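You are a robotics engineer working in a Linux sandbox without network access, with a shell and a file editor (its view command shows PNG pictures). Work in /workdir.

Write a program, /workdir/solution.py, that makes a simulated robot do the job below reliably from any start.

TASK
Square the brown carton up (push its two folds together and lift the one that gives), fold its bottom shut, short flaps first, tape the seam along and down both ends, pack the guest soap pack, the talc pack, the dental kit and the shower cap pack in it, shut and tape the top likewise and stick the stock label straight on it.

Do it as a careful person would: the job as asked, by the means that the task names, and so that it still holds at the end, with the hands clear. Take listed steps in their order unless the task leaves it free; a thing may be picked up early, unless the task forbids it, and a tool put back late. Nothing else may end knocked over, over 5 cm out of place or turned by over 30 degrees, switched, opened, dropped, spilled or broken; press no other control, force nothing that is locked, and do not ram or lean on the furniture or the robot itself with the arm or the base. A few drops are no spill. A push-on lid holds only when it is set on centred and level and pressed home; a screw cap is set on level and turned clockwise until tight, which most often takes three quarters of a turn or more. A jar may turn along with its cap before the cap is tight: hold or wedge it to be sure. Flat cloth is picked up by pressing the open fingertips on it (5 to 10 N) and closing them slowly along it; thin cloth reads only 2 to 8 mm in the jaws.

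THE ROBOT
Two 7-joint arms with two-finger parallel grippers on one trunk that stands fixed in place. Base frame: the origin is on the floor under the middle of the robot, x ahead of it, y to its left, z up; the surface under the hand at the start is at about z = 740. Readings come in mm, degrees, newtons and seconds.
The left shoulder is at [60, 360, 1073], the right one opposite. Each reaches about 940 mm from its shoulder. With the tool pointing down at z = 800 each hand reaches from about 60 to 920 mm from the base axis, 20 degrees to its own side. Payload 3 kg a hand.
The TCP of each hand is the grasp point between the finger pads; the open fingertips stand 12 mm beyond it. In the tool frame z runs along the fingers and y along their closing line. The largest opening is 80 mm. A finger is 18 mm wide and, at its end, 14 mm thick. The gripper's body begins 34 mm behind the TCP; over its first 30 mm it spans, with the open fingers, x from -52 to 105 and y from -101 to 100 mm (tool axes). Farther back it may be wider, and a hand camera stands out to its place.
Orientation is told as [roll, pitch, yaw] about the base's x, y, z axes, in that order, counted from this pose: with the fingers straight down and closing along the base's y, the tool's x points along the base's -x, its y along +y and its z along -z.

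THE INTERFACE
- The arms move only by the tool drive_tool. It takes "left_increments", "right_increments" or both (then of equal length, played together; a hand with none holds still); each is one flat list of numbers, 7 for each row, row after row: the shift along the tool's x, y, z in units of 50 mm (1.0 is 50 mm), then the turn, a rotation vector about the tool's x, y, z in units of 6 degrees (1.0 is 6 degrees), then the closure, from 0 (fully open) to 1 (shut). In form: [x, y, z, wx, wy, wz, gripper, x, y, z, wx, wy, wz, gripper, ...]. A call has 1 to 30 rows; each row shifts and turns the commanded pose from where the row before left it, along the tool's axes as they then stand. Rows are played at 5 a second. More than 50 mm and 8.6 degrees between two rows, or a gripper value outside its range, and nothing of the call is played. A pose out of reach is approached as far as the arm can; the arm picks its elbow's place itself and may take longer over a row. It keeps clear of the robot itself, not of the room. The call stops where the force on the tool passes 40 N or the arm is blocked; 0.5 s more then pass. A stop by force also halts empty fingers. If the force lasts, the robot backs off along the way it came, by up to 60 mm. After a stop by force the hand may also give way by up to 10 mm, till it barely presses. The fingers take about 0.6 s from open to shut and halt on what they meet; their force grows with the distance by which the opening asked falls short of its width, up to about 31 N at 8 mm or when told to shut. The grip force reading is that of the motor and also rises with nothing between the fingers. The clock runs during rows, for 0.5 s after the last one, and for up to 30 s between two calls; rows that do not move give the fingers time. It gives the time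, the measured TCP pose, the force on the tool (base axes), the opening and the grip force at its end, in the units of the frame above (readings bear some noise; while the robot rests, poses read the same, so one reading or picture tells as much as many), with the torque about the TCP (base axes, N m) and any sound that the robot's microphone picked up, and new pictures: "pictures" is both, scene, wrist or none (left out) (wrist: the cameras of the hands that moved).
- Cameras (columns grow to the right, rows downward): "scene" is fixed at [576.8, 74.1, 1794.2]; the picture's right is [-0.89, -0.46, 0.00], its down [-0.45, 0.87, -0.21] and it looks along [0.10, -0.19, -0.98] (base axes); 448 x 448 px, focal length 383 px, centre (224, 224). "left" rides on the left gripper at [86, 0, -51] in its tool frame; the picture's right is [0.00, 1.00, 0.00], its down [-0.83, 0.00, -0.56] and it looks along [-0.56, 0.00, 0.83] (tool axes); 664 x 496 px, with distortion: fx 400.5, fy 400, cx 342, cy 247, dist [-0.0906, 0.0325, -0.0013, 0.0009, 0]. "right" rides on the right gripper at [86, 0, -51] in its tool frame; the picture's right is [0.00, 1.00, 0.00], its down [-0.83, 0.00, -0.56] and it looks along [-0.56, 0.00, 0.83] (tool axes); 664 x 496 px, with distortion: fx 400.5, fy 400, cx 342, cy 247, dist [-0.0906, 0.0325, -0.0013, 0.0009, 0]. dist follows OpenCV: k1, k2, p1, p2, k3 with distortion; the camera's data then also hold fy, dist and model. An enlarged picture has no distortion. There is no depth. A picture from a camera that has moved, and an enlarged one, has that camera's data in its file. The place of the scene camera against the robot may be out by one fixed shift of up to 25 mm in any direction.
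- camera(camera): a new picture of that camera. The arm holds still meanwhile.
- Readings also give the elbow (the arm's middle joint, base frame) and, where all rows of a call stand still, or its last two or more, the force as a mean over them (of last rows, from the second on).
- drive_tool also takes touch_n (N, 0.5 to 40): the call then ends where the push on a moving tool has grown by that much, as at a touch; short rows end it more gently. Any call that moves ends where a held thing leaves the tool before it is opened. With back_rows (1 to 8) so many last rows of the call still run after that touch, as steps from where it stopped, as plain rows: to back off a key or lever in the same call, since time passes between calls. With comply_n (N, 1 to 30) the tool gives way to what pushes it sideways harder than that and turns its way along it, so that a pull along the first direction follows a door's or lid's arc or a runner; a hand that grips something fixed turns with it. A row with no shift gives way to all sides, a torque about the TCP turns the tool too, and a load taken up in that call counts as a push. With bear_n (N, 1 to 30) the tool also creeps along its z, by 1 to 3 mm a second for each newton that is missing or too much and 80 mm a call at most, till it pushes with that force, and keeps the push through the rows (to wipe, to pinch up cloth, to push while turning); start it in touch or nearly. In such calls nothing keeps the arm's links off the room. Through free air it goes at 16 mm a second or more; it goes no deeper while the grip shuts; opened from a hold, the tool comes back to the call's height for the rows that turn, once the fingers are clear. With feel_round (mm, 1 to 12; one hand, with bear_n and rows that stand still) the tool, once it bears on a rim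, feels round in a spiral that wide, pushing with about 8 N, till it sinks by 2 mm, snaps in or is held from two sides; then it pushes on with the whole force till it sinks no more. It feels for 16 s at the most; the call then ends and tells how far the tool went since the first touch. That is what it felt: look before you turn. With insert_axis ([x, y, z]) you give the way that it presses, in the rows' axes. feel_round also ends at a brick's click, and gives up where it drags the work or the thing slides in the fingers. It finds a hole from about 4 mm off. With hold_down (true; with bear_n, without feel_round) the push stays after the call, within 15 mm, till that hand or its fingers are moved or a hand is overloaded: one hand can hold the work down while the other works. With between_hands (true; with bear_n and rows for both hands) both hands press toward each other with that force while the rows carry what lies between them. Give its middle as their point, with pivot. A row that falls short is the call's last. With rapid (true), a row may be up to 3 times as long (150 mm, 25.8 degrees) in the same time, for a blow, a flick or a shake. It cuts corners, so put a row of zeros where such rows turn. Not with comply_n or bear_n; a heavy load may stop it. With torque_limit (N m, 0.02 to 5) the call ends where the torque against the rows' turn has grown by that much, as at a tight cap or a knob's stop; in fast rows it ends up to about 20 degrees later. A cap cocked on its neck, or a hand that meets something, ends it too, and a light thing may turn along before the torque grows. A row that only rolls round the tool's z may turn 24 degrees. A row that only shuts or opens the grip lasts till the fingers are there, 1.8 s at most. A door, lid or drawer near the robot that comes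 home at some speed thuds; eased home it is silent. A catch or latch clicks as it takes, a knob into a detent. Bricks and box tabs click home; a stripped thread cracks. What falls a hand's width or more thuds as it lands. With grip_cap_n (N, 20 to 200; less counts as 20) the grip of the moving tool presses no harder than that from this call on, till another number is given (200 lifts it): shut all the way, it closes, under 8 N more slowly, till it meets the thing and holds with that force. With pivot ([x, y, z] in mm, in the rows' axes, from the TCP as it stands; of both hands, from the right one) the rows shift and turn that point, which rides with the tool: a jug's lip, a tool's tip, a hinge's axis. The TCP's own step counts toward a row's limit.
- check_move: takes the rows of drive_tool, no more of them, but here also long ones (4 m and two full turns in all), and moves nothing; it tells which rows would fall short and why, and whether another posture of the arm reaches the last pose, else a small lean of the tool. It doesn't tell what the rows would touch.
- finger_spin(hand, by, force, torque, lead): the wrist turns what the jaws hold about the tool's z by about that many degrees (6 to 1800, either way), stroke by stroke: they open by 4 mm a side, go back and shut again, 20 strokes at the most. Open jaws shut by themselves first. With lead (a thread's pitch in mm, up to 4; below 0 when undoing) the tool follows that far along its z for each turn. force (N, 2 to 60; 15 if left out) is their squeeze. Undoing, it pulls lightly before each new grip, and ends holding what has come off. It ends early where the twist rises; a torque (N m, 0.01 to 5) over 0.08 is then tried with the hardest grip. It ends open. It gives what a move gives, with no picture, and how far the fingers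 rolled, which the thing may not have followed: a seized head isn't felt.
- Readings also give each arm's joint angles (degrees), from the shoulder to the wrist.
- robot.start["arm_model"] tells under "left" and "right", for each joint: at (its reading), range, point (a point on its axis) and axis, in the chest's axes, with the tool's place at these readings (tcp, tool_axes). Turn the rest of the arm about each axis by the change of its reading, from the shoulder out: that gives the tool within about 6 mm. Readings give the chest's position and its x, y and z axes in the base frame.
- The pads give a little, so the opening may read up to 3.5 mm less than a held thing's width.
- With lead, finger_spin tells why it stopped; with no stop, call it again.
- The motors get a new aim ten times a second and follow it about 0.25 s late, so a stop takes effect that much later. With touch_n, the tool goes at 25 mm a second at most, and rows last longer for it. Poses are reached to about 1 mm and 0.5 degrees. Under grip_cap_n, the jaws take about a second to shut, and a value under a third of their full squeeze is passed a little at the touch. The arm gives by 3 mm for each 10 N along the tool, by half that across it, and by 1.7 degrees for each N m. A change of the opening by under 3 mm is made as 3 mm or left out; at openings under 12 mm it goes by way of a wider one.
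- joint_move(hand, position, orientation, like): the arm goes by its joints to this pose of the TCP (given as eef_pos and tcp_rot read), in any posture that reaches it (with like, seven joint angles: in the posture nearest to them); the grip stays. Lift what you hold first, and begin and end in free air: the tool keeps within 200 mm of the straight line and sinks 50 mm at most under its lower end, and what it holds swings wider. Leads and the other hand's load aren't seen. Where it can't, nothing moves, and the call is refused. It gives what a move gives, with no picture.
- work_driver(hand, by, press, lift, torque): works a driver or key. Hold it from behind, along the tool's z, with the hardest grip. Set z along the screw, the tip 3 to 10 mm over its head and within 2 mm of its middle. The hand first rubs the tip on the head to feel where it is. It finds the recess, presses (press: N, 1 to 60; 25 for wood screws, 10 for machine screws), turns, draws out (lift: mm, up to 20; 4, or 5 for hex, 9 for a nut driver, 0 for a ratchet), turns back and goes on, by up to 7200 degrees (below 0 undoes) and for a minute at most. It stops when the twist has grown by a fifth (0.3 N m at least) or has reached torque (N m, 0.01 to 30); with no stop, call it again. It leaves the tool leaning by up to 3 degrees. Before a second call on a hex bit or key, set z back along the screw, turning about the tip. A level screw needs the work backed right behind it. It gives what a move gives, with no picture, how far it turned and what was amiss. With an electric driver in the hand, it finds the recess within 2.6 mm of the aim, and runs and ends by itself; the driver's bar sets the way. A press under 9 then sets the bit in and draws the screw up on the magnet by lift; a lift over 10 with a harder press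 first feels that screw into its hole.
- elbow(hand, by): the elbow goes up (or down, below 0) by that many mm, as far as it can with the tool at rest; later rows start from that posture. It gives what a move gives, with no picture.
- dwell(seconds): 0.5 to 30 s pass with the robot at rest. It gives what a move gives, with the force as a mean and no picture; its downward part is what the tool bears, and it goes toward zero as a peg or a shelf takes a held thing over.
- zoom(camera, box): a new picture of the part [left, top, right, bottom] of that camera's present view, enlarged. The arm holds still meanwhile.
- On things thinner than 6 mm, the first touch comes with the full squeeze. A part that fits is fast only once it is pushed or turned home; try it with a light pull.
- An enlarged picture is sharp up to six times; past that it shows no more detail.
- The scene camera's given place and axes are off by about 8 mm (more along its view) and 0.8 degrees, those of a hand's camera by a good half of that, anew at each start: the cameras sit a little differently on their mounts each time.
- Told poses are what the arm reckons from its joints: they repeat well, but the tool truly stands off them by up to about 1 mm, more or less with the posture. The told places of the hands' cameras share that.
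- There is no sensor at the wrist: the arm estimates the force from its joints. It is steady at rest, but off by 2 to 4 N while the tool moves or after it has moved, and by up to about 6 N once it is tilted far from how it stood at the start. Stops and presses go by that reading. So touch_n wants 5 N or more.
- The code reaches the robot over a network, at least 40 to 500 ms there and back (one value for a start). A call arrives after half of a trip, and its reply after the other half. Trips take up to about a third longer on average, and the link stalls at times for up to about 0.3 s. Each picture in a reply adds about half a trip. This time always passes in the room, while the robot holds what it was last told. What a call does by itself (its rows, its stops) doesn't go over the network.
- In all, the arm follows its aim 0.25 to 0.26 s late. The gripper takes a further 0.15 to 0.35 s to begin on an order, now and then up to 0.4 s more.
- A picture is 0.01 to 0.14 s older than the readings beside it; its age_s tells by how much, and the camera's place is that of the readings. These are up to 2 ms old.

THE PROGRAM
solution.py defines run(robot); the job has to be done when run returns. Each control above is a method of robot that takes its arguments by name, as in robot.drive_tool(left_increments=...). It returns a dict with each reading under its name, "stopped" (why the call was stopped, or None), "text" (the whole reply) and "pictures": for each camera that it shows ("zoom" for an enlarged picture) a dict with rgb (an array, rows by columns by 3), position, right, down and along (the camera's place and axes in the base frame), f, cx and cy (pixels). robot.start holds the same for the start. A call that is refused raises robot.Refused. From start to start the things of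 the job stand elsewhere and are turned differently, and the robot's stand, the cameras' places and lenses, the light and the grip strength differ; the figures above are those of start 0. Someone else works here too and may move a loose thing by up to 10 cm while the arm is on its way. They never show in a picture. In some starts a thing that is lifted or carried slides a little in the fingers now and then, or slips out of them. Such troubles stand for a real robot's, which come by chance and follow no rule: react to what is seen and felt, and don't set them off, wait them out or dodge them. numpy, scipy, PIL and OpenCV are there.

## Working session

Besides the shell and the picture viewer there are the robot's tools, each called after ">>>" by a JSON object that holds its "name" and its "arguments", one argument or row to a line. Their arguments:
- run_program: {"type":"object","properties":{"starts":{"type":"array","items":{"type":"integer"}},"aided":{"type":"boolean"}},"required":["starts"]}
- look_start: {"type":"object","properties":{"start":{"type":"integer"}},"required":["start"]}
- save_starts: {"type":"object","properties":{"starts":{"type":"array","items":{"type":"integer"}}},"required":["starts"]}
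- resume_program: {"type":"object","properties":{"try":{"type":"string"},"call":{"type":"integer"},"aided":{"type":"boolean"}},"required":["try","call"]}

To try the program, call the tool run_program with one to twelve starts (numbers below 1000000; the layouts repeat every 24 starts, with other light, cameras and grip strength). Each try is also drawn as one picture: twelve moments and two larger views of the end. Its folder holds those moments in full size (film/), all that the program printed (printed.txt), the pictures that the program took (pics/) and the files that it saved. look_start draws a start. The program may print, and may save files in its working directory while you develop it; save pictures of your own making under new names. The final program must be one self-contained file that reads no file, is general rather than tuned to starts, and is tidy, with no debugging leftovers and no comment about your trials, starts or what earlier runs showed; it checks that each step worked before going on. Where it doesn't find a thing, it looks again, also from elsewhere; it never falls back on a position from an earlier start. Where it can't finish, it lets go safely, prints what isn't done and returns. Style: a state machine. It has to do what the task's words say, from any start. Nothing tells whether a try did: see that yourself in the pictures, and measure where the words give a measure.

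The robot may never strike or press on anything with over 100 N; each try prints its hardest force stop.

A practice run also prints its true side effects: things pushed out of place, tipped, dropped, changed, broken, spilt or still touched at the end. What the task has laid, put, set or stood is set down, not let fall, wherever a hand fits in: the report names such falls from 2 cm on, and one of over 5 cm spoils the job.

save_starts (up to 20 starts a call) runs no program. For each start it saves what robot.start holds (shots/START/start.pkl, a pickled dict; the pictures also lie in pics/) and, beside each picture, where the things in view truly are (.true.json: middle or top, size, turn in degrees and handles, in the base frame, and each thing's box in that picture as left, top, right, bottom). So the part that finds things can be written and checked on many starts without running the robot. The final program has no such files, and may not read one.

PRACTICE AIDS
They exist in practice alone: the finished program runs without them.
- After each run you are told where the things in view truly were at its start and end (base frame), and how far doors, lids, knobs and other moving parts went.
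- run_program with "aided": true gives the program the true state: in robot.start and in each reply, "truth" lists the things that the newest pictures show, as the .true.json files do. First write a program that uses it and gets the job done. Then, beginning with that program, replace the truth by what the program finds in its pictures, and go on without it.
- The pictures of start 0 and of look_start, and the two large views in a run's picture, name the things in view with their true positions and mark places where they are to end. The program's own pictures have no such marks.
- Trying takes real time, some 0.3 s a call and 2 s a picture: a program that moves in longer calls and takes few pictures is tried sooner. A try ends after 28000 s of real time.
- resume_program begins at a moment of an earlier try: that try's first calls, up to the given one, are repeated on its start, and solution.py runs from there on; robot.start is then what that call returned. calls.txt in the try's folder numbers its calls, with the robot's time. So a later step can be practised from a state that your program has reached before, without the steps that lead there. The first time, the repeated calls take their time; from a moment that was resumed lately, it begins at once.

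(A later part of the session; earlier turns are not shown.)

```bash
cd /workdir; sed -n 1,420p src/f_job.py
```

```text
# ---------------------------------------------------------------- the job

def lookout(x, y, z, pitch, yaw):
    return pose([x, y, z], turn(EZ, yaw) @ turn(EY, pitch) @ DOWN)


LOOKOUTS = [{"left": lookout(480, 120, 1130, 8, 0), "right": lookout(480, -480, 1130, 8, 0)},
            {"left": lookout(560, 260, 1100, 0, -90), "right": lookout(560, -620, 1100, 0, 90)},
            {"left": lookout(480, 300, 1130, 8, 0), "right": lookout(620, -600, 1100, 0, 0)},
            {"left": lookout(620, 0, 1100, 0, 0), "right": lookout(400, -560, 1080, 8, 0)}]
SURE = {"pack": 0.55, "tape gun": 0.55, "label feeder": 0.55, "carton": 0.35, "label": 0.55}
# For each pack: its place across the open carton, the hand's roll there, and the height on which it comes to lie.
PACKING = {"talc pack": (48, 28, 20), "guest soap pack": (-12, -5, 11),
           "shower cap pack": (-4, 0, 40), "dental kit": (-2, 0, 67)}
QUARTER_TURN = pose([0, 0, 0], turn(EZ, -90))
LABEL_HAND = axes([cos(42), 0, -sin(42)], EY)
LABEL_HEIGHT = 75
LABEL_LINE = 36
STEPS = ["square the carton", "shut and tape the bottom", *(f"pack the {name}" for name in PACKS),
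         "shut and tape the top", "stick the label on"]
# Where to go on after a state has failed and the hands have let go. Any other state begins again.
AFTER_TROUBLE = {"square": "size_up", "set_walls": "size_up", "stand_up": "check_standing",
                 "fold_short": "check_short_flaps", "turn_carton": "check_place", "fold_long": "check_place",
                 "tape": "check_gun", "put_gun_back": "check_gun", "flip": "check_flip", "splay": "check_splay",
                 "pack": "check_pack", "take_label": "check_label", "lay_label": "check_label",
                 "smooth_label": "check_label"}
MOST_VISITS = collections.defaultdict(lambda: 6, clear_space=20, pack=12, check_pack=12, recover=8)


def flap_point(hand, half, hinge, angle, radius, offset):
    """A point beside the flap on this hand's side: angle is inward from upright, offset is off the outer face."""
    return np.array([0, SIDE[hand] * (half - radius * sin(angle) + offset * cos(angle)),
                     hinge + radius * cos(angle) + offset * sin(angle)])


def backstop(lean, bite, height):
    """The left hand with its fingertips at the flat carton's left fold."""
    return tip_pose([0, 109 - bite, 1.5 + 18 * sin(lean) + height], inward("left", lean, EY), [-9, 0, 12.5])


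class Job:
    """The state machine. A state does or checks one step, and returns the name of the next state."""

    def __init__(self, robot):
        self.robot, self.arms = robot, Arms(robot)
        self.table = self.carton = self.gun_place = self.grip = self.failed = None
        self.shape, self.wall_angle, self.squeeze = "flat", 0, 29
        self.bottom_up = self.across = True
        self.lifted = self.tape_ran = self.smoothed = False
        self.held = {}
        self.moves = 0
        self.to_do = list(STEPS)

    def run(self, state="survey"):
        visits = collections.Counter()
        while state != "done":
            visits[state, len(self.to_do)] += 1
            if visits[state, len(self.to_do)] > MOST_VISITS[state]:
                state = "give_up"
            try:
                state = getattr(self, state)()
            except (Trouble, self.robot.Refused) as trouble:
                print(f"Trouble in {state}: {trouble}")
                self.failed = self.failed if state == "recover" else state
                state = "recover"

    def tick(self, step):
        self.to_do = [other for other in self.to_do if other != step]

    # ------------------------------------------------------------ when a step fails

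    def let_go(self, hand):
        """Sets down what the hand holds, opens it and draws it back into free air."""
        arms = self.arms
        arms.aim = {each: arms.at(each) if each == hand else arms.aim[each] for each in HANDS}
        if self.lifted:
            self.lifted = False
            arms.go({each: raised(arms.aim[each], -110) for each in HANDS}, step=5, touch_n=8)
        if hand in self.held and arms.opening(hand) > 12:
            arms.travel({hand: raised(arms.aim[hand], max(110, TABLE + 240 - arms.aim[hand][2, 3]))}, step=15)
            self.cross_over(hand, raised(self.held[hand][0], 40))
            self.set_down(hand, *self.held[hand])
        self.held.pop(hand, None)
        arms.jaws(min(80, arms.opening(hand) + 12), hand)
        arms.travel({hand: arms.aim[hand] @ pose(-20 * EZ)}, step=8)
        self.rise(hand)

    def recover(self):
        self.let_go("right")
        if self.failed != "take_gun":
            self.let_go("left")
        return AFTER_TROUBLE.get(self.failed, self.failed)

    def give_up(self):
        for hand in reversed(HANDS):
            with contextlib.suppress(Trouble, self.robot.Refused):
                self.let_go(hand)
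        print("Not done:", "; ".join(self.to_do))
        return "done"

    # ------------------------------------------------------------ moves that several steps share

    @property
    def rim(self):
        return 179 if self.bottom_up else 105

    def side_hinges(self, across):
        """How far from the middle, and how high, the upper flaps on the left and right are hinged."""
        return (112, self.rim - 6) if across else (77, self.rim - 2)

    def carton_box(self):
        if self.shape == "flat":
            return self.carton, (-127, 127), (-260, 110), (-50, 11)
        return open_carton_box(self.carton)

    def both(self, function, *arguments):
        """Goals for both hands in the carton's frame: function(hand, *values) for each set of values."""
        return {hand: [self.carton @ function(hand, *values) for values in arguments] for hand in HANDS}

    def between_hands(self):
        """How hard the hands press on what lies between them."""
        return (self.arms.force("left") - self.arms.force("right")) @ self.carton[:3, 1] / 2

    def rise(self, *hands):
        aim = self.arms.aim
        self.arms.travel({hand: raised(aim[hand], lack(aim[hand][2, 3], TABLE + 290)) for hand in hands})

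    def make_way(self):
        """Takes the right arm aside, so that the left one can reach over the carton."""
        self.arms.travel({"right": self.carton @ pose([0, -330, 316], inward("right", 0, -EY))})
        self.arms.settle("right", 70)

    def cross_over(self, hand, goal, **options):
        """Takes a hand to a goal by way of a height at which it clears all that stands on the table."""
        height = TABLE + (135 if self.shape == "flat" else 235 if hand == "left" else 280)
        start = self.arms.aim[hand]
        vias = [raised(T, lack(T[2, 3], height)) for T in (start, goal)] if gap(start, goal)[0] > 30 else []
        self.arms.travel({hand: vias + [goal]}, **options)

    def pick(self, hand, grasp, opening, width, name):
        """Comes down on a thing of this width and shuts the fingers on it."""
        arms = self.arms
        arms.go({hand: raised(grasp, 40)}, step=25, jaws=opening, rest=1)
        if arms.go({hand: grasp}, step=8, touch_n=12):
            raise Trouble(f"the fingers met something beside the {name}")
        arms.jaws(0, hand)
        if abs(arms.opening(hand) + 1.5 - width) > 6:
            raise Trouble(f"the {name} is not in the fingers")
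        self.held[hand] = grasp, width

    def set_down(self, hand, goal, width):
        arms = self.arms
        arms.go({hand: raised(goal, 22)}, step=20)
        arms.go({hand: raised(goal, -4)}, step=4, touch_n=7)
        arms.jaws(max(50, width + 9) if hand == "right" else width + 9, hand)
        del self.held[hand]
        arms.travel({hand: raised(goal, 60)}, step=20)

    # ------------------------------------------------------------ looking

    def search(self, kind, finder, views, *hands):
        """Finds a thing in these views, or else in views that these hands take from other places."""
        for poses in LOOKOUTS + [None]:
            *found, score = finder(views)
            if score > SURE[kind]:
                return found
            if poses is None:
                raise Trouble(f"the {kind} is not to be found")
            self.rise(*hands)
            self.arms.travel({hand: poses[hand] for hand in hands}, jaws=80)
            views = self.arms.look(*hands)

    def survey(self):
        """Sets the cameras right, finds the table's edges and all things on it, and chooses the places for the work."""
        arms = self.arms
        pictures = {hand: [] for hand in HANDS}
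        for poses in LOOKOUTS[:2]:
            arms.travel(poses, jaws=80)
            for hand in HANDS:
                pictures[hand].append(arms.picture(hand))

        def views_of(*hands):
            return [arms.view(hand, picture) for hand in hands for picture in pictures[hand]]

        def find(kind, finder, *details):
            return self.search(kind, lambda others: finder(others, table.front, *details), views, *HANDS)

        for hand in HANDS:
            arms.mount[hand], arms.table_tone[hand] = find_mount(pictures[hand]), 0.0
            arms.table_tone[hand] = find_table_tone(views_of(hand))
        views = views_of(*HANDS)
        front = 280 + find_table_edge(views, np.array([280, -650, TABLE]), EX, 950)
        left_end = 600 - find_table_edge(views, np.array([front + 20, 600, TABLE]), -EY, 300)
        table = self.table = Table(front, left_end)
        self.carton, = find("carton", find_flat_carton)
        table.gun, = find("tape gun", find_gun)
        table.feeder, = find("label feeder", find_feeder)
        table.packs = {name: tuple(find("pack", find_pack, name)) for name in PACKS}
        models = [(FLAT_CARTON, self.carton), (GUN, table.gun)]
        models += [(pack_model(name, size), frame) for name, (frame, size) in table.packs.items()]
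        for hand in HANDS:
            arms.mount[hand] = arms.mount[hand] @ find_squint(sightings(views_of(hand), models))
        table.choose_places(self.carton)
        return "clear_space"

    def watch_carton(self):
        """Brings the hands to where their cameras see the carton from its two sides, and takes their pictures."""
        def hand_at(hand):
            middle = -75 if self.shape == "flat" else 0
            return pose([0, middle + SIDE[hand] * 206, 316], inward(hand, 11, SIDE[hand] * EY))

        self.arms.travel(self.both(hand_at, ()), jaws=80)
        self.arms.settle("left", 50)
        return self.arms.look(*HANDS)

    def fit_carton(self, views):
        """The carton's frame, the angle of its walls and the score, in the shapes that it can have now."""
        if self.shape in ("open", "shut"):
            models = {90: [(["card"], block(*((157, 227) if self.across else (227, 157)), self.rim))]}
        else:
            models = {angle: tube_model(angle) for angle in ([0] if self.shape == "flat" else WALL_ANGLES)}
        fits = []
        for (angle, model), (reach, swing, doubt) in itertools.product(models.items(), ((18, 8, 0), (120, 24, 0.05))):
            frame, score = fit(views, model, [self.carton], reach, swing, self.shape == "open")
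            fits.append((frame, angle, score - doubt))
        return max(fits, key=lambda found: found[-1])

    def find_carton(self):
        """Measures where the carton is, and returns the left and the right camera's view of it."""
        for _ in range(3):
            views = self.watch_carton()
            frame, self.wall_angle = self.search("carton", self.fit_carton, views, *HANDS)
            moved, self.carton = gap(frame, self.carton)[0], frame
            if moved < 30:
                break
        return views

    def flap_edges(self, views, low, high):
        """How plainly the flaps on the left and right both show their free edges at an angle in this range."""
        half, hinge = self.side_hinges(self.across)
        edge = Edges([[(-60, 0, 0), (60, 0, 0)]])
        strengths = []
        for hand, view in zip(HANDS, views):
            middles = np.array([flap_point(hand, half, hinge, angle, 74, 0) for angle in range(low, high + 1, 2)])
            step, _ = view.steps(apply(self.carton, middles[:, None] + edge.points), self.carton[:3, 0], 3)
            strengths.append(np.median(np.linalg.norm(step, axis=-1), axis=1).max())
        return min(strengths)

    def shows(self, views, colour, xs, ys, height):
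        """The share of a level patch in the carton's frame that shows this colour."""
        points = grid(np.linspace(*xs, 30), np.linspace(*ys, 30), [height])
        return colour_share(views, apply(self.carton, points), colour)

    # ------------------------------------------------------------ packs

    def approach_pack(self, name, plan):
        """Brings the left hand over a pack and looks at it from there, till it lies where plan() took it to be."""
        arms, table = self.arms, self.table
        for _ in range(4):
            frame, size = table.packs[name]
            steps = plan()
            if steps is None:
                return None
            self.cross_over("left", raised(frame @ steps[0], 110), jaws=80)
            seen, lying = self.search("pack", lambda views: find_pack(views, table.front, name, frame),
                                      arms.look("left"), "left")
            half_turns = round(wrap(yaw_of(seen) - yaw_of(frame)) / 180)
            seen = seen @ pose([0, 0, 0], turn(EZ, 180 * half_turns))
            table.packs[name] = seen, lying
            above = gap(arms.aim["left"], raised(frame @ steps[0], 110))[0] < 60
            if above and lying == size and max(gap(seen, frame)) < 10:
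                return steps
        raise Trouble(f"the {name} does not lie still")

    def take_pack(self, name, grasp, opening):
        frame, size = self.table.packs[name]
        self.pick("left", frame @ grasp, opening, size[1], name)

    def park(self, name):
        """Carries a pack to a free place, if it can be grasped. Tells whether it could."""
        table = self.table
        steps = self.approach_pack(name, lambda: table.parking(name, self.carton_box()))
        if steps:
            grasp, opening, place = steps
            size = table.packs[name][1]
            self.take_pack(name, grasp, opening)
            self.cross_over("left", raised(place @ grasp, 40))
            self.set_down("left", place @ grasp, size[1])
            table.packs[name] = place, size
        return bool(steps)

    def slide(self, name):
        """Draws a pack into the open with the fingertips on its top, if there is a way. Tells whether there is."""
        arms, table = self.arms, self.table
        steps = self.approach_pack(name, lambda: table.sliding(name, self.carton_box()))
        if steps:
            frame, size = table.packs[name]
            press, shift = frame @ steps[0], steps[1]
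            arms.go({"left": raised(press, 15)}, step=25, jaws=4)
            depth = arms.press("left", lambda depth: raised(press, -depth), -EZ, 7, 3, -4, 8)
            arms.go({"left": shifted(raised(press, -depth), shift)}, step=8, rest=1)
            arms.travel({"left": shifted(raised(press, 60), shift)}, step=20)
            table.packs[name] = shifted(frame, shift), size
        return bool(steps)

    def move_a_pack(self, names):
        """Moves one of these packs toward a better place. Tells whether any could be moved."""
        self.moves += 1
        return self.moves < 18 and (any(map(self.park, names)) or any(map(self.slide, names)))

    def clear_space(self):
        """Moves the packs that lie in the way of the work, or where they will be hard to take."""
        table = self.table
        names = [name for name in PACKS if not table.well_placed(name)]
        names.sort(key=lambda name: table.packs[name][0][0, 3])
        return "clear_space" if names and self.move_a_pack(names) else "drag"

    def pack(self):
        arms, table = self.arms, self.table
        name = next(iter(table.packs))
        self.make_way()

        def plan():
            grasps = table.grasps(name, table.packs[name][0], self.carton_box(), [PACKING_PITCH])
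            return grasps[0][1:] if grasps else None

        steps = self.approach_pack(name, plan)
        if steps is None:
            if not self.move_a_pack([name]):
                raise Trouble(f"the {name} cannot be grasped")
            return "pack"
        self.take_pack(name, *steps)
        across, roll, floor = PACKING[name]
        _, width, height = table.packs[name][1]
        goal = self.carton @ pose([8, across, floor + height - 2], turn(EX, roll) @ pitched(PACKING_PITCH))
        self.cross_over("left", shifted(goal, (0, -across / 2, TABLE + 215 - goal[2, 3])))
        arms.go({"left": raised(goal, 50)}, step=25)
        self.set_down("left", goal, width)
        arms.travel({"left": shifted(goal, (0, -across / 2, TABLE + 235 - goal[2, 3]))})
        return "check_pack"

    def check_pack(self):
        packs = self.table.packs
        name = next(iter(packs))
        views = self.find_carton()
        if self.shows(views, PACKS[name][0], (-68, 68), (-100, 100), PACKING[name][2] + 20) > 0.025:
            del packs[name]
            self.tick(f"pack the {name}")
        return "pack" if packs else "fold_short"

    # ------------------------------------------------------------ squaring the carton

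    def drag(self):
        """Slides the flat carton to where both hands have room at its folds; small circles let it turn easily."""
        arms, goal = self.arms, self.table.squaring_place
        self.find_carton()
        length, angle = gap(self.carton, goal)
        if length < 12 and angle < 4:
            return "square"

        def hand(frame, height, x=0, y=0):
            return frame @ pose([x, y - 60, height], inward("right", 0, -EY))

        arms.travel({"left": shifted(arms.aim["left"], 120 * EY), "right": hand(self.carton, 120)})
        arms.go({"right": hand(self.carton, 40)})
        depth = arms.press("right", lambda depth: hand(self.carton, -depth), -EZ, 14, 3.3, -28, -12)
        count = 4 + math.ceil(max(length / 8, angle / 0.8))
        radii = [3 * min(3, k, count - k) for k in range(count + 1)]
        arms.go({"right": [hand(blend(self.carton, goal, k / count), -depth, radius * cos(60 * k), radius * sin(60 * k))
                           for k, radius in enumerate(radii)]}, rest=2)
        self.carton = goal
        arms.travel({"right": hand(goal, 120)})
        return "drag"

    def square(self):
        """Pushes the folds together and lifts the right one, so that the walls part and stay a little apart."""
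        arms = self.arms
        first_bite = 9

        def hand_at(hand, angle, slack=0, height=0):
            bite = np.interp(angle, (8, 25, 65), (first_bite, 3, 1)) - slack
            if hand == "left":
                return backstop(np.interp(angle, (15, 45), (0, 27)), bite, height)
            place = [0, bite - 110 - 150 * cos(angle) - 4 * sin(angle), 1.5 + 150 * sin(angle) + height]
            return tip_pose(place, inward(hand, np.interp(angle, (25, 60), (-8, 0)), -EY), [-9, 0, 12.5])

        def lift(*angles):
            arms.go(self.both(hand_at, *((angle,) for angle in angles)), step=12, rest=2)

        arms.travel(self.both(hand_at, (0, 20, 120)), jaws=44)
        arms.go(self.both(hand_at, (0, 20, 28)), step=25, rest=1)
        arms.go(self.both(hand_at, (0, 20)), step=6, rest=2)
        if max(arms.force(hand)[2] for hand in HANDS) > 12:
            raise Trouble("the fingers met something beside the folds")
        arms.go(self.both(hand_at, (0,)), step=4, rest=3)
        while self.between_hands() < self.squeeze - 2:
            if first_bite >= 20:
                raise Trouble("the folds are not between the hands")
            first_bite += min(4, (self.squeeze - self.between_hands()) / 2.6)
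            arms.go(self.both(hand_at, (0,)), step=3, rest=3)
        lift(*range(1, 9), *range(10, 26, 3), 29, 33)
        if self.between_hands() > 12:
            lift(*range(30, -1, -3))
            self.squeeze = 34
            raise Trouble("the folds do not give")
        lift(*range(37, 70, 4))
        arms.go({"right": [self.carton @ hand_at("right", angle, 2) for angle in range(62, 12, -6)]}, step=15, rest=2)
        arms.travel({"right": [self.carton @ hand_at("right", 14, 25, height) for height in (0, 90)]})
        self.wall_angle = 12
        return "set_walls"

    def set_walls(self):
        """Takes the right fold between the fingers and bends the walls past upright, so that they stay upright."""
        arms, first = self.arms, max(12, self.wall_angle - 8)

        def hook(angle, slack=0, height=0):
            reach = 111.5 + 150 * cos(angle) + np.interp(angle, (12, 25, 85, 135), (-5, -2, 2, 14)) + slack
            place = [0, -reach, 150 * sin(angle) - 4 + height]
```

```bash
cd /workdir; sed -n 421,820p src/f_job.py
```

```text
            return self.carton @ tip_pose(place, inward("right", 9, -EX), [0, -40, 11])

        def bend(angles, height):
            arms.go({"right": [hook(angle, 0, height(angle)) for angle in angles]}, step=12, rest=2)

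        arms.travel({"right": hook(first, 25, 90)}, jaws=80)
        idle = arms.force("right")
        arms.go({"right": [hook(first, 25), hook(first)]}, step=10, rest=2)
        bend([angle for angle in (14, 17, *range(20, 86, 5)) if angle > first], lambda angle: lack(55, angle) / 10)
        depth = arms.press("right", lambda depth: hook(85, 0, -depth), -EZ, 13, 3, -3, 10, idle)
        arms.travel({"left": [self.carton @ backstop(27, -20, 0), self.carton @ backstop(27, -130, 250)]}, step=30)
        bend((*range(89, 125, 4), 125, 128, 131, 134), lambda angle: np.interp(angle, (107, 127), (0, 2)) - depth)
        self.robot.dwell(seconds=9)
        bend(range(130, 85, -5), lambda angle: 7 - depth)
        arms.travel({"right": hook(90, 30, 100)}, step=15)
        return "size_up"

    def size_up(self):
        """Looks how far the walls of the lying carton are raised, and goes on from there."""
        self.shape = "tube"
        self.find_carton()
        if self.wall_angle == 90:
            return "stand_up"
        if self.wall_angle == 0:
            self.shape = "flat"
            return "drag"
        self.arms.travel({"left": self.carton @ backstop(27, -40, 200)}, jaws=44)
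        self.arms.go({"left": [self.carton @ backstop(27, bite, 0) for bite in (-30, 1)]}, step=10)
        return "set_walls"

    def carry_carton(self, hand_at, squeeze, way, stand, spin):
        """Squeezes the carton between both hands, carries it along a way and stands it down."""
        arms = self.arms
        arms.go(self.both(hand_at, (*squeeze, -15)), step=25, rest=2)
        idle = self.between_hands()
        arms.go(self.both(hand_at, (*squeeze, 4)), step=4, rest=2)
        if self.between_hands() - idle < 4:
            raise Trouble("the carton is not between the hands")
        self.lifted = True
        arms.go(self.both(hand_at, *((*station, 4) for station in way)), step=15, spin=spin)
        arms.go(self.both(hand_at, (*stand, 4)), step=4, rest=2)
        self.lifted = False
        arms.go(self.both(hand_at, (*stand, -25)), step=8)

    def stand_up(self):
        """Takes the squared carton between both hands and stands it up with its bottom on top."""
        def hand_at(hand, angle, height, overlap):
            grip = pose([-10, SIDE[hand] * (125.5 - overlap), 33.5], turn(EY, -18) @ inward(hand, 90, EZ))
            return pose(height * EZ, turn(EY, angle)) @ grip

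        self.arms.settle("right", 0)
        self.arms.travel(self.both(hand_at, (0, 200, -45)), jaws=48)
        self.carry_carton(hand_at, (0, 78.5), [(0, 165), (90, 170), (90, 135)], (90, 126.5), spin=6)
        self.arms.travel(self.both(hand_at, (60, 300, -70)))
        return "check_standing"

    def check_standing(self):
        self.shape, lying_at = "open", self.carton
        with contextlib.suppress(Trouble):
            if self.flap_edges(self.find_carton(), -16, 20) > 0.05:
                self.table.flat_way = []
                self.tick("square the carton")
                return "fold_short"
        self.carton = lying_at
        return "size_up"

    # ------------------------------------------------------------ flaps

    def fold_short(self):
        """Bends both short flaps in, so far past level that they do not spring up again."""
        arms, first = self.arms, 0 if self.bottom_up else -40

        def hand_at(hand, angle, offset=12, away=0):
            radius = np.interp(angle, (-40, 0, 60, 90, 135), (68, 58, 48, 42, 36))
            rotation = inward(hand, np.interp(angle, (135, 165), (25, 12)), -EX)
            place = flap_point(hand, 110, self.rim - 6, angle, radius, offset)
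            return tip_pose(place + away * np.array([0, 0.3 * SIDE[hand], 1]), rotation, [0, -47 * SIDE[hand], 8])

        arms.travel(self.both(hand_at, (first, 30, 80)), jaws=80)
        arms.go(self.both(hand_at, (first, 30)), step=25)
        arms.go(self.both(hand_at, *((angle,) for angle in np.linspace(first, 151, 19))), step=10, rest=3)
        self.robot.dwell(seconds=30)
        arms.go(self.both(hand_at, *((angle,) for angle in np.linspace(151, 40, 9))), step=15)
        arms.travel(self.both(hand_at, (40, 12, 100)))
        return "check_short_flaps"

    def check_short_flaps(self):
        views = self.find_carton()
        covered = min(self.shows([view], "card", (-50, 50), (57 * SIDE[hand], 100 * SIDE[hand]), self.rim - 3)
                      for hand, view in zip(HANDS, views))
        return "turn_carton" if covered > 0.6 and self.flap_edges(views, 70, 104) > 0.2 else "fold_short"

    def carton_goal(self):
        """Where the carton is to stand next, and whether with its length across; it does so only to be packed."""
        place, across = self.table.work_place, not self.bottom_up and bool(self.table.packs)
        return on_table(*place[:2, 3], 0) if across else place, across

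    def turn_carton(self):
        """Pinches the near flap and gives the carton a quarter turn on the table, onto the work place."""
        arms = self.arms
        goal, across = self.carton_goal()
        start, turned = self.carton @ QUARTER_TURN if self.across == across else self.carton, goal @ QUARTER_TURN
        splay = 0 if across or self.bottom_up else 30
        half, hinge = self.side_hinges(across)
        flap = np.array([-sin(splay), 0, cos(splay)])
        pinch, over = pose(np.array([-half, 0, hinge]) + 62 * flap, axes(-flap, EY)), pose([0, 0, -60])
        self.make_way()
        arms.travel({"left": raised(start @ pinch @ over, 20)}, jaws=56)
        arms.go({"left": [start @ pinch @ over, start @ pinch]}, step=20)
        arms.jaws(0, "left")
        if not 0.8 < arms.opening("left") < 8:
            raise Trouble("the flap is not in the fingers")
        try:
            arms.go({"left": [blend(start, turned, k / 12) @ pinch for k in range(1, 13)]}, step=15, rest=2)
        finally:
            reached = arms.aim["left"] @ inverse(pinch)
            reached = on_table(*reached[:2, 3], yaw_of(reached))
            self.across = across == (gap(reached, turned)[1] < 45)
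            self.carton = reached @ inverse(QUARTER_TURN) if self.across == across else reached
        arms.jaws(56, "left")
        arms.travel({"left": turned @ pinch @ over})
        return "check_place"

    def check_place(self):
        self.find_carton()
        goal, across = self.carton_goal()
        length, angle = gap(self.carton, goal)
        if self.across != across or length > 25 or angle > 8:
            return "turn_carton"
        return "splay" if across else "fold_long"

    def fold_long(self):
        """Folds both long flaps down, then holds them shut with the left hand."""
        arms, first = self.arms, 0 if self.bottom_up else -40

        def hand_at(hand, angle, offset=14, away=0):
            place = flap_point(hand, 75, self.rim - 2, angle, np.interp(angle, (-40, 0, 80), (68, 62, 45)), offset)
            return tip_pose(place + away * np.array([0, SIDE[hand], 1]), inward(hand, 40, SIDE[hand] * EY), [0, 0, 4])

        def hold(height):
            return self.carton @ tip_pose([-85, 0, self.rim + height], axes([sin(20), 0, -cos(20)], -EX), [0, 0, 9])

        arms.travel(self.both(hand_at, (first, 45, 60)), jaws=64)
        arms.go(self.both(hand_at, (first, 45)), step=25)
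        arms.go(self.both(hand_at, (first,), (first / 2,), (0,), (15,)), step=10, rest=1)
        arms.go(self.both(hand_at, *((angle,) for angle in range(17, 46, 2))), rest=1)
        arms.go(self.both(hand_at, *((angle,) for angle in range(52, 89, 6))), step=12, rest=3)
        arms.go(self.both(hand_at, *((angle,) for angle in (70, 50, 30, 10))), step=15)
        arms.travel(self.both(hand_at, (10, 60, 70)))
        self.make_way()
        arms.travel({"left": hold(100)}, jaws=80)
        for height, jaws in ((47, 76), (41, 66), (34, 57), (27, 49), (19, 43), (10, 38), (0, 38)):
            arms.go({"left": hold(height)}, step=8, jaws=jaws, rest=1)
        if arms.at("left")[2, 3] > hold(10)[2, 3]:
            raise Trouble("the long flaps do not shut")
        return "take_gun"

    def flip(self):
        """Takes the carton between both hands and turns it over onto its taped bottom."""
        def hand_at(hand, roll, height, overlap):
            if hand == "left":
                return tip_pose([0, 78.5 - overlap, height], turn(EZ, -10) @ inward(hand, 67, EZ), [9, -13, 12])
            tilt = np.interp(roll, (0, 180), (10, -25))
            return tip_pose([0, overlap - 78.5 - 9 * abs(sin(tilt)), height],
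                            turn(EY, roll) @ inward(hand, 90 - tilt, -EZ), [0, 0, 12])

        self.arms.settle("right", 0)
        self.arms.travel(self.both(hand_at, (90, 270, -70), (0, 220, -60)), jaws=60)
        way = [(roll, 190) for roll in range(0, 181, 30)] + [(180, 70)]
        self.carry_carton(hand_at, (0, 119), way, (180, 61.5), spin=5)
        self.arms.travel(self.both(hand_at, (180, 250, -70)))
        return "check_flip"

    def check_flip(self):
        self.shape, self.bottom_up = "open", False
        self.bottom_up = self.shows(self.find_carton(), "orange", (-100, 100), (-14, 14), 179) > 0.6
        return "flip" if self.bottom_up else "splay"

    def splay(self):
        """Bends the top flaps on the left and right outward, to make way for the hand that packs."""
        arms = self.arms

        def hand_at(hand, angle, radius, offset):
            place = flap_point(hand, *self.side_hinges(self.across), -angle, radius, -offset)
            return tip_pose(place, inward(hand, 18, SIDE[hand] * EY), [0, 0, 5])

        arms.travel(self.both(hand_at, (0, 150, 0)), jaws=56)
        arms.go(self.both(hand_at, (0, 100, 22), (0, 62, 22)), step=20)
        arms.go(self.both(hand_at, *((angle, 60, 11) for angle in np.linspace(8, 75, 10))), step=12, rest=2)
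        arms.travel(self.both(hand_at, *((angle, 62, 16) for angle in (60, 45, 30, 15)), (15, 150, 16)), step=20)
        return "check_splay"

    def check_splay(self):
        views = self.find_carton()
        if self.flap_edges(views, -60, -20) < 0.045:
            return "splay"
        return "pack" if self.across else "turn_carton"

    # ------------------------------------------------------------ tape

    def approach_gun(self, *places):
        """Brings the right hand over the gun's handle, with a grip that also reaches these places."""
        arms, table = self.arms, self.table
        for _ in range(4):
            farthest = max(stretch(place @ gun_grasp(), "right") for place in (table.gun, *places))
            self.grip = gun_grasp(min(13, lack(-10, farthest) / 3))
            hover = raised(table.gun @ self.grip, 150)
            arms.travel({"right": [raised(hover, 110), hover]}, jaws=80)
            seen, = self.search("tape gun", lambda views: find_gun(views, table.front, table.gun),
                                arms.look("right"), "right")
            moved, table.gun = max(gap(seen, table.gun)), seen
            if moved < 15 and gap(arms.aim["right"], hover)[0] < 100:
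                return
        raise Trouble("the tape gun does not lie still")

    def lift_gun(self):
        grasp = self.table.gun @ self.grip
        self.pick("right", grasp, 56, 23.5, "gun's handle")
        self.arms.travel({"right": raised(grasp, 250)}, step=25)

    def take_gun(self):
        self.approach_gun()
        self.gun_place = self.table.gun
        self.lift_gun()
        return "tape"

    def roller(self, x, height, pitch):
        return self.carton @ gun_pose(x, self.rim + height, pitch) @ self.grip

    def roll(self, *stations, step):
        self.arms.go({"right": [self.roller(*station) for station in stations]}, step=step, spin=3, rest=2)

    def meet_wall(self, end, height, pitch):
        """Brings the roller to the far (1) or near (-1) end wall, till the holding hand feels its push."""
        def pushes():
            return end * np.array([-self.arms.force("left"), self.arms.force("right")]) @ self.carton[:3, 0]

        self.roll((134 * end, height, pitch), step=3)
        idle = pushes()
        for x in end * np.arange(126, 100, -2):
            self.roll((x, height, pitch), step=3)
            if (pushes() - idle > (2, 9)).any():
                return x
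        raise Trouble("the roller does not meet the carton")

    def tape(self):
        """Rolls the tape up the far end, along the seam and down the near end, and cuts it there."""
        arms, roller, roll = self.arms, self.roller, self.roll

        def side_hold(height):
            return self.carton @ tip_pose([21, 55, self.rim + height], inward("left", 45, EY), [0, 0, 4])

        self.tape_ran, arms.heard = False, ""
        arms.travel({"right": [shifted(roller(130, 90, 90), -160 * EY), roller(142, 40, 90), roller(140, -LEG, 90)]},
                    step=30)
        wall = self.meet_wall(1, -LEG, 90)
        roll((wall, -20, 90), step=4)
        roll((134, -18, 90), (134, 8, 90), (122, 20, 85), (104, 20, 80), step=6)
        top = -arms.press("right", lambda depth: roller(104, -depth, 80), -EZ, 11, 2.2, -18, 4)
        roll((31, top, 80), step=8)
        start = arms.aim["left"]
        arms.go({"left": [shifted(start, (-10, 0, 40)), shifted(start, (-10, 150, 80)),
                          shifted(side_hold(39), (0, 40, 20)), side_hold(24)]}, jaws=80)
        arms.press("left", lambda depth: side_hold(-depth), -EZ, 12, 4, -15, 2)
        roll((-19, top, 75), (-60, top, 65), (-102, top + 1, 55), step=8)
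        roll((-106, 19, 48), (-124, 17, 38), (-135, 2, 33), (-135, -21, 33), step=6)
        wall = self.meet_wall(-1, -21, 33)
        roll((wall, -LEG, 33), step=4)
        in_one_piece, arms.heard = arms.heard.count("rip") > 7 and "snap" not in arms.heard, ""
        for pitch in range(40, 61, 4):
            roll((wall, -LEG, pitch), step=4)
            if "snap" in arms.heard:
                self.tape_ran = in_one_piece
                break
        roll((-148, -LEG, pitch), step=8)
        arms.travel({"left": [raised(arms.aim["left"], 40), shifted(arms.aim["left"], (0, 170, 110))]})
        arms.travel({"right": [roller(-150, 60, 60), shifted(roller(-100, 90, 70), -160 * EY)]})
        return "put_gun_back"

    def put_gun_back(self):
        rest = self.gun_place @ self.grip
        self.table.gun = self.gun_place
        self.arms.travel({"right": [raised(rest, 250), raised(rest, 25)]})
        self.set_down("right", rest, 23.5)
        return "check_gun"

    def check_gun(self):
        self.approach_gun(self.gun_place)
        length, angle = gap(self.table.gun, self.gun_place)
        if length > 25 or angle > 15:
            self.lift_gun()
            return "put_gun_back"
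        self.rise("right")
        return "check_tape"

    def check_tape(self):
        self.shape = "shut" if self.tape_ran and not self.bottom_up else "open"
        views = self.find_carton()
        if not self.tape_ran or self.shows(views, "orange", (-105, 105), (-8, 8), self.rim) < 0.75:
            return "fold_long"
        self.tick("shut and tape the bottom" if self.bottom_up else "shut and tape the top")
        return "flip" if self.bottom_up else "take_label"

    # ------------------------------------------------------------ label

    def take_label(self):
        """Peels the label off the feeder by its free end."""
        arms, table = self.arms, self.table
        self.make_way()

        def at_feeder(*stations):
            return {"left": [table.feeder @ pose([x, 0, LABEL_HEIGHT + z], LABEL_HAND) for x, z in stations]}

        for _ in range(4):
            arms.travel(at_feeder((-120, 150), (-120, 70)), jaws=80)
            hover = arms.aim["left"]
            seen, = self.search("label feeder", lambda views: find_feeder(views, table.front, table.feeder),
                                arms.look("left"), "left")
            moved, table.feeder = max(gap(seen, table.feeder)), seen
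            if moved < 15 and arms.aim["left"] is hover:
                break
        arms.go(at_feeder((-80, 4)), step=20, jaws=36)
        if arms.go(at_feeder((-54, 4)), step=8, rest=1, touch_n=10):
            raise Trouble("the fingers met something in front of the label")
        arms.go(at_feeder((-48, 14)), step=3, jaws=16, rest=1)
        arms.go(at_feeder((-41, 19)), step=3, rest=1)
        arms.jaws(0, "left")
        arms.travel(at_feeder((-36, 30), (-28, 45), (-15, 65), (0, 85), (0, 110), (-20, 150)), step=6)
        arms.travel(at_feeder((-100, 150)), step=15)
        bed = apply(table.feeder, grid(range(0, 50, 3), range(-10, 35, 3), [LABEL_HEIGHT]))
        if colour_share(arms.look("left"), bed, "white", "light") > 0.7:
            raise Trouble("the label is still on the feeder")
        return "lay_label"

    def lay_label(self):
        """Bends the label onto the carton beside the seam; the right hand holds it there while the left lets go."""
        arms = self.arms

        def at_carton(*stations):
            return {"left": [self.carton @ pose([x, LABEL_LINE, self.rim + 1.5 + z], LABEL_HAND) for x, z in stations]}

        def thumb(height, away=0):
            rotation = turn(EZ, 20) @ inward("right", 50, EZ)
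            return self.carton @ tip_pose([34, LABEL_LINE - 15 - away, self.rim + height], rotation, [-9, 0, 12.5])

        arms.travel(at_carton((-5, 130)), step=25)
        arms.go(at_carton((-5, 82), (-12, 70), (-22, 55), (-31, 38), (-37, 27)), step=4, rest=2)
        arms.travel({"right": [thumb(120, 120), thumb(25, 40), thumb(15)]}, jaws=6)
        arms.press("right", lambda depth: thumb(-depth), -EZ, 9, 4, -6, 8)
        arms.go(at_carton((-35, 27)), jaws=9, rest=3)
        arms.go(at_carton((-50, 27)), step=3, rest=2)
        arms.go(at_carton((-85, 30)), step=5)
        arms.travel(at_carton((-85, 120)))
        arms.travel({"right": [thumb(25), thumb(150, 150)]})
        return "smooth_label"

    def smooth_label(self):
        """Presses the label down with the fingertips, from end to end."""
        arms = self.arms

        def tips(x, height):
            rotation = axes([sin(12), 0, -cos(12)], -EX)
            return self.carton @ tip_pose([x, LABEL_LINE, self.rim + height], rotation, [9, 0, 12.5])

        self.make_way()
        arms.travel({"left": tips(40, 60)}, jaws=26)
        depth = arms.press("left", lambda depth: tips(40, -depth), -EZ, 8, 3, -8, 8)
        arms.go({"left": [tips(x, height) for x in (20, 0, -20, -42) for height in (8, -depth, -depth, 8)]}, step=10)
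        arms.travel({"left": tips(-42, 100)})
        self.smoothed = True
        return "check_label"

    def check_label(self):
        views = self.find_carton()
        label = [(["white"], grid((-57, 57), (-38, 38), [self.rim]))]
        frame, score = fit(views, label, [self.carton @ pose(LABEL_LINE * EY)], 30, 20)
        if score < SURE["label"]:
            self.smoothed = False
            return "take_label"
        if not self.smoothed:
            return "smooth_label"
        if gap(frame, self.carton)[1] > 8:
            print("The label is stuck on askew.")
            return "give_up"
        self.tick("stick the label on")
        return "done"


def run(robot):
    Job(robot).run()
```

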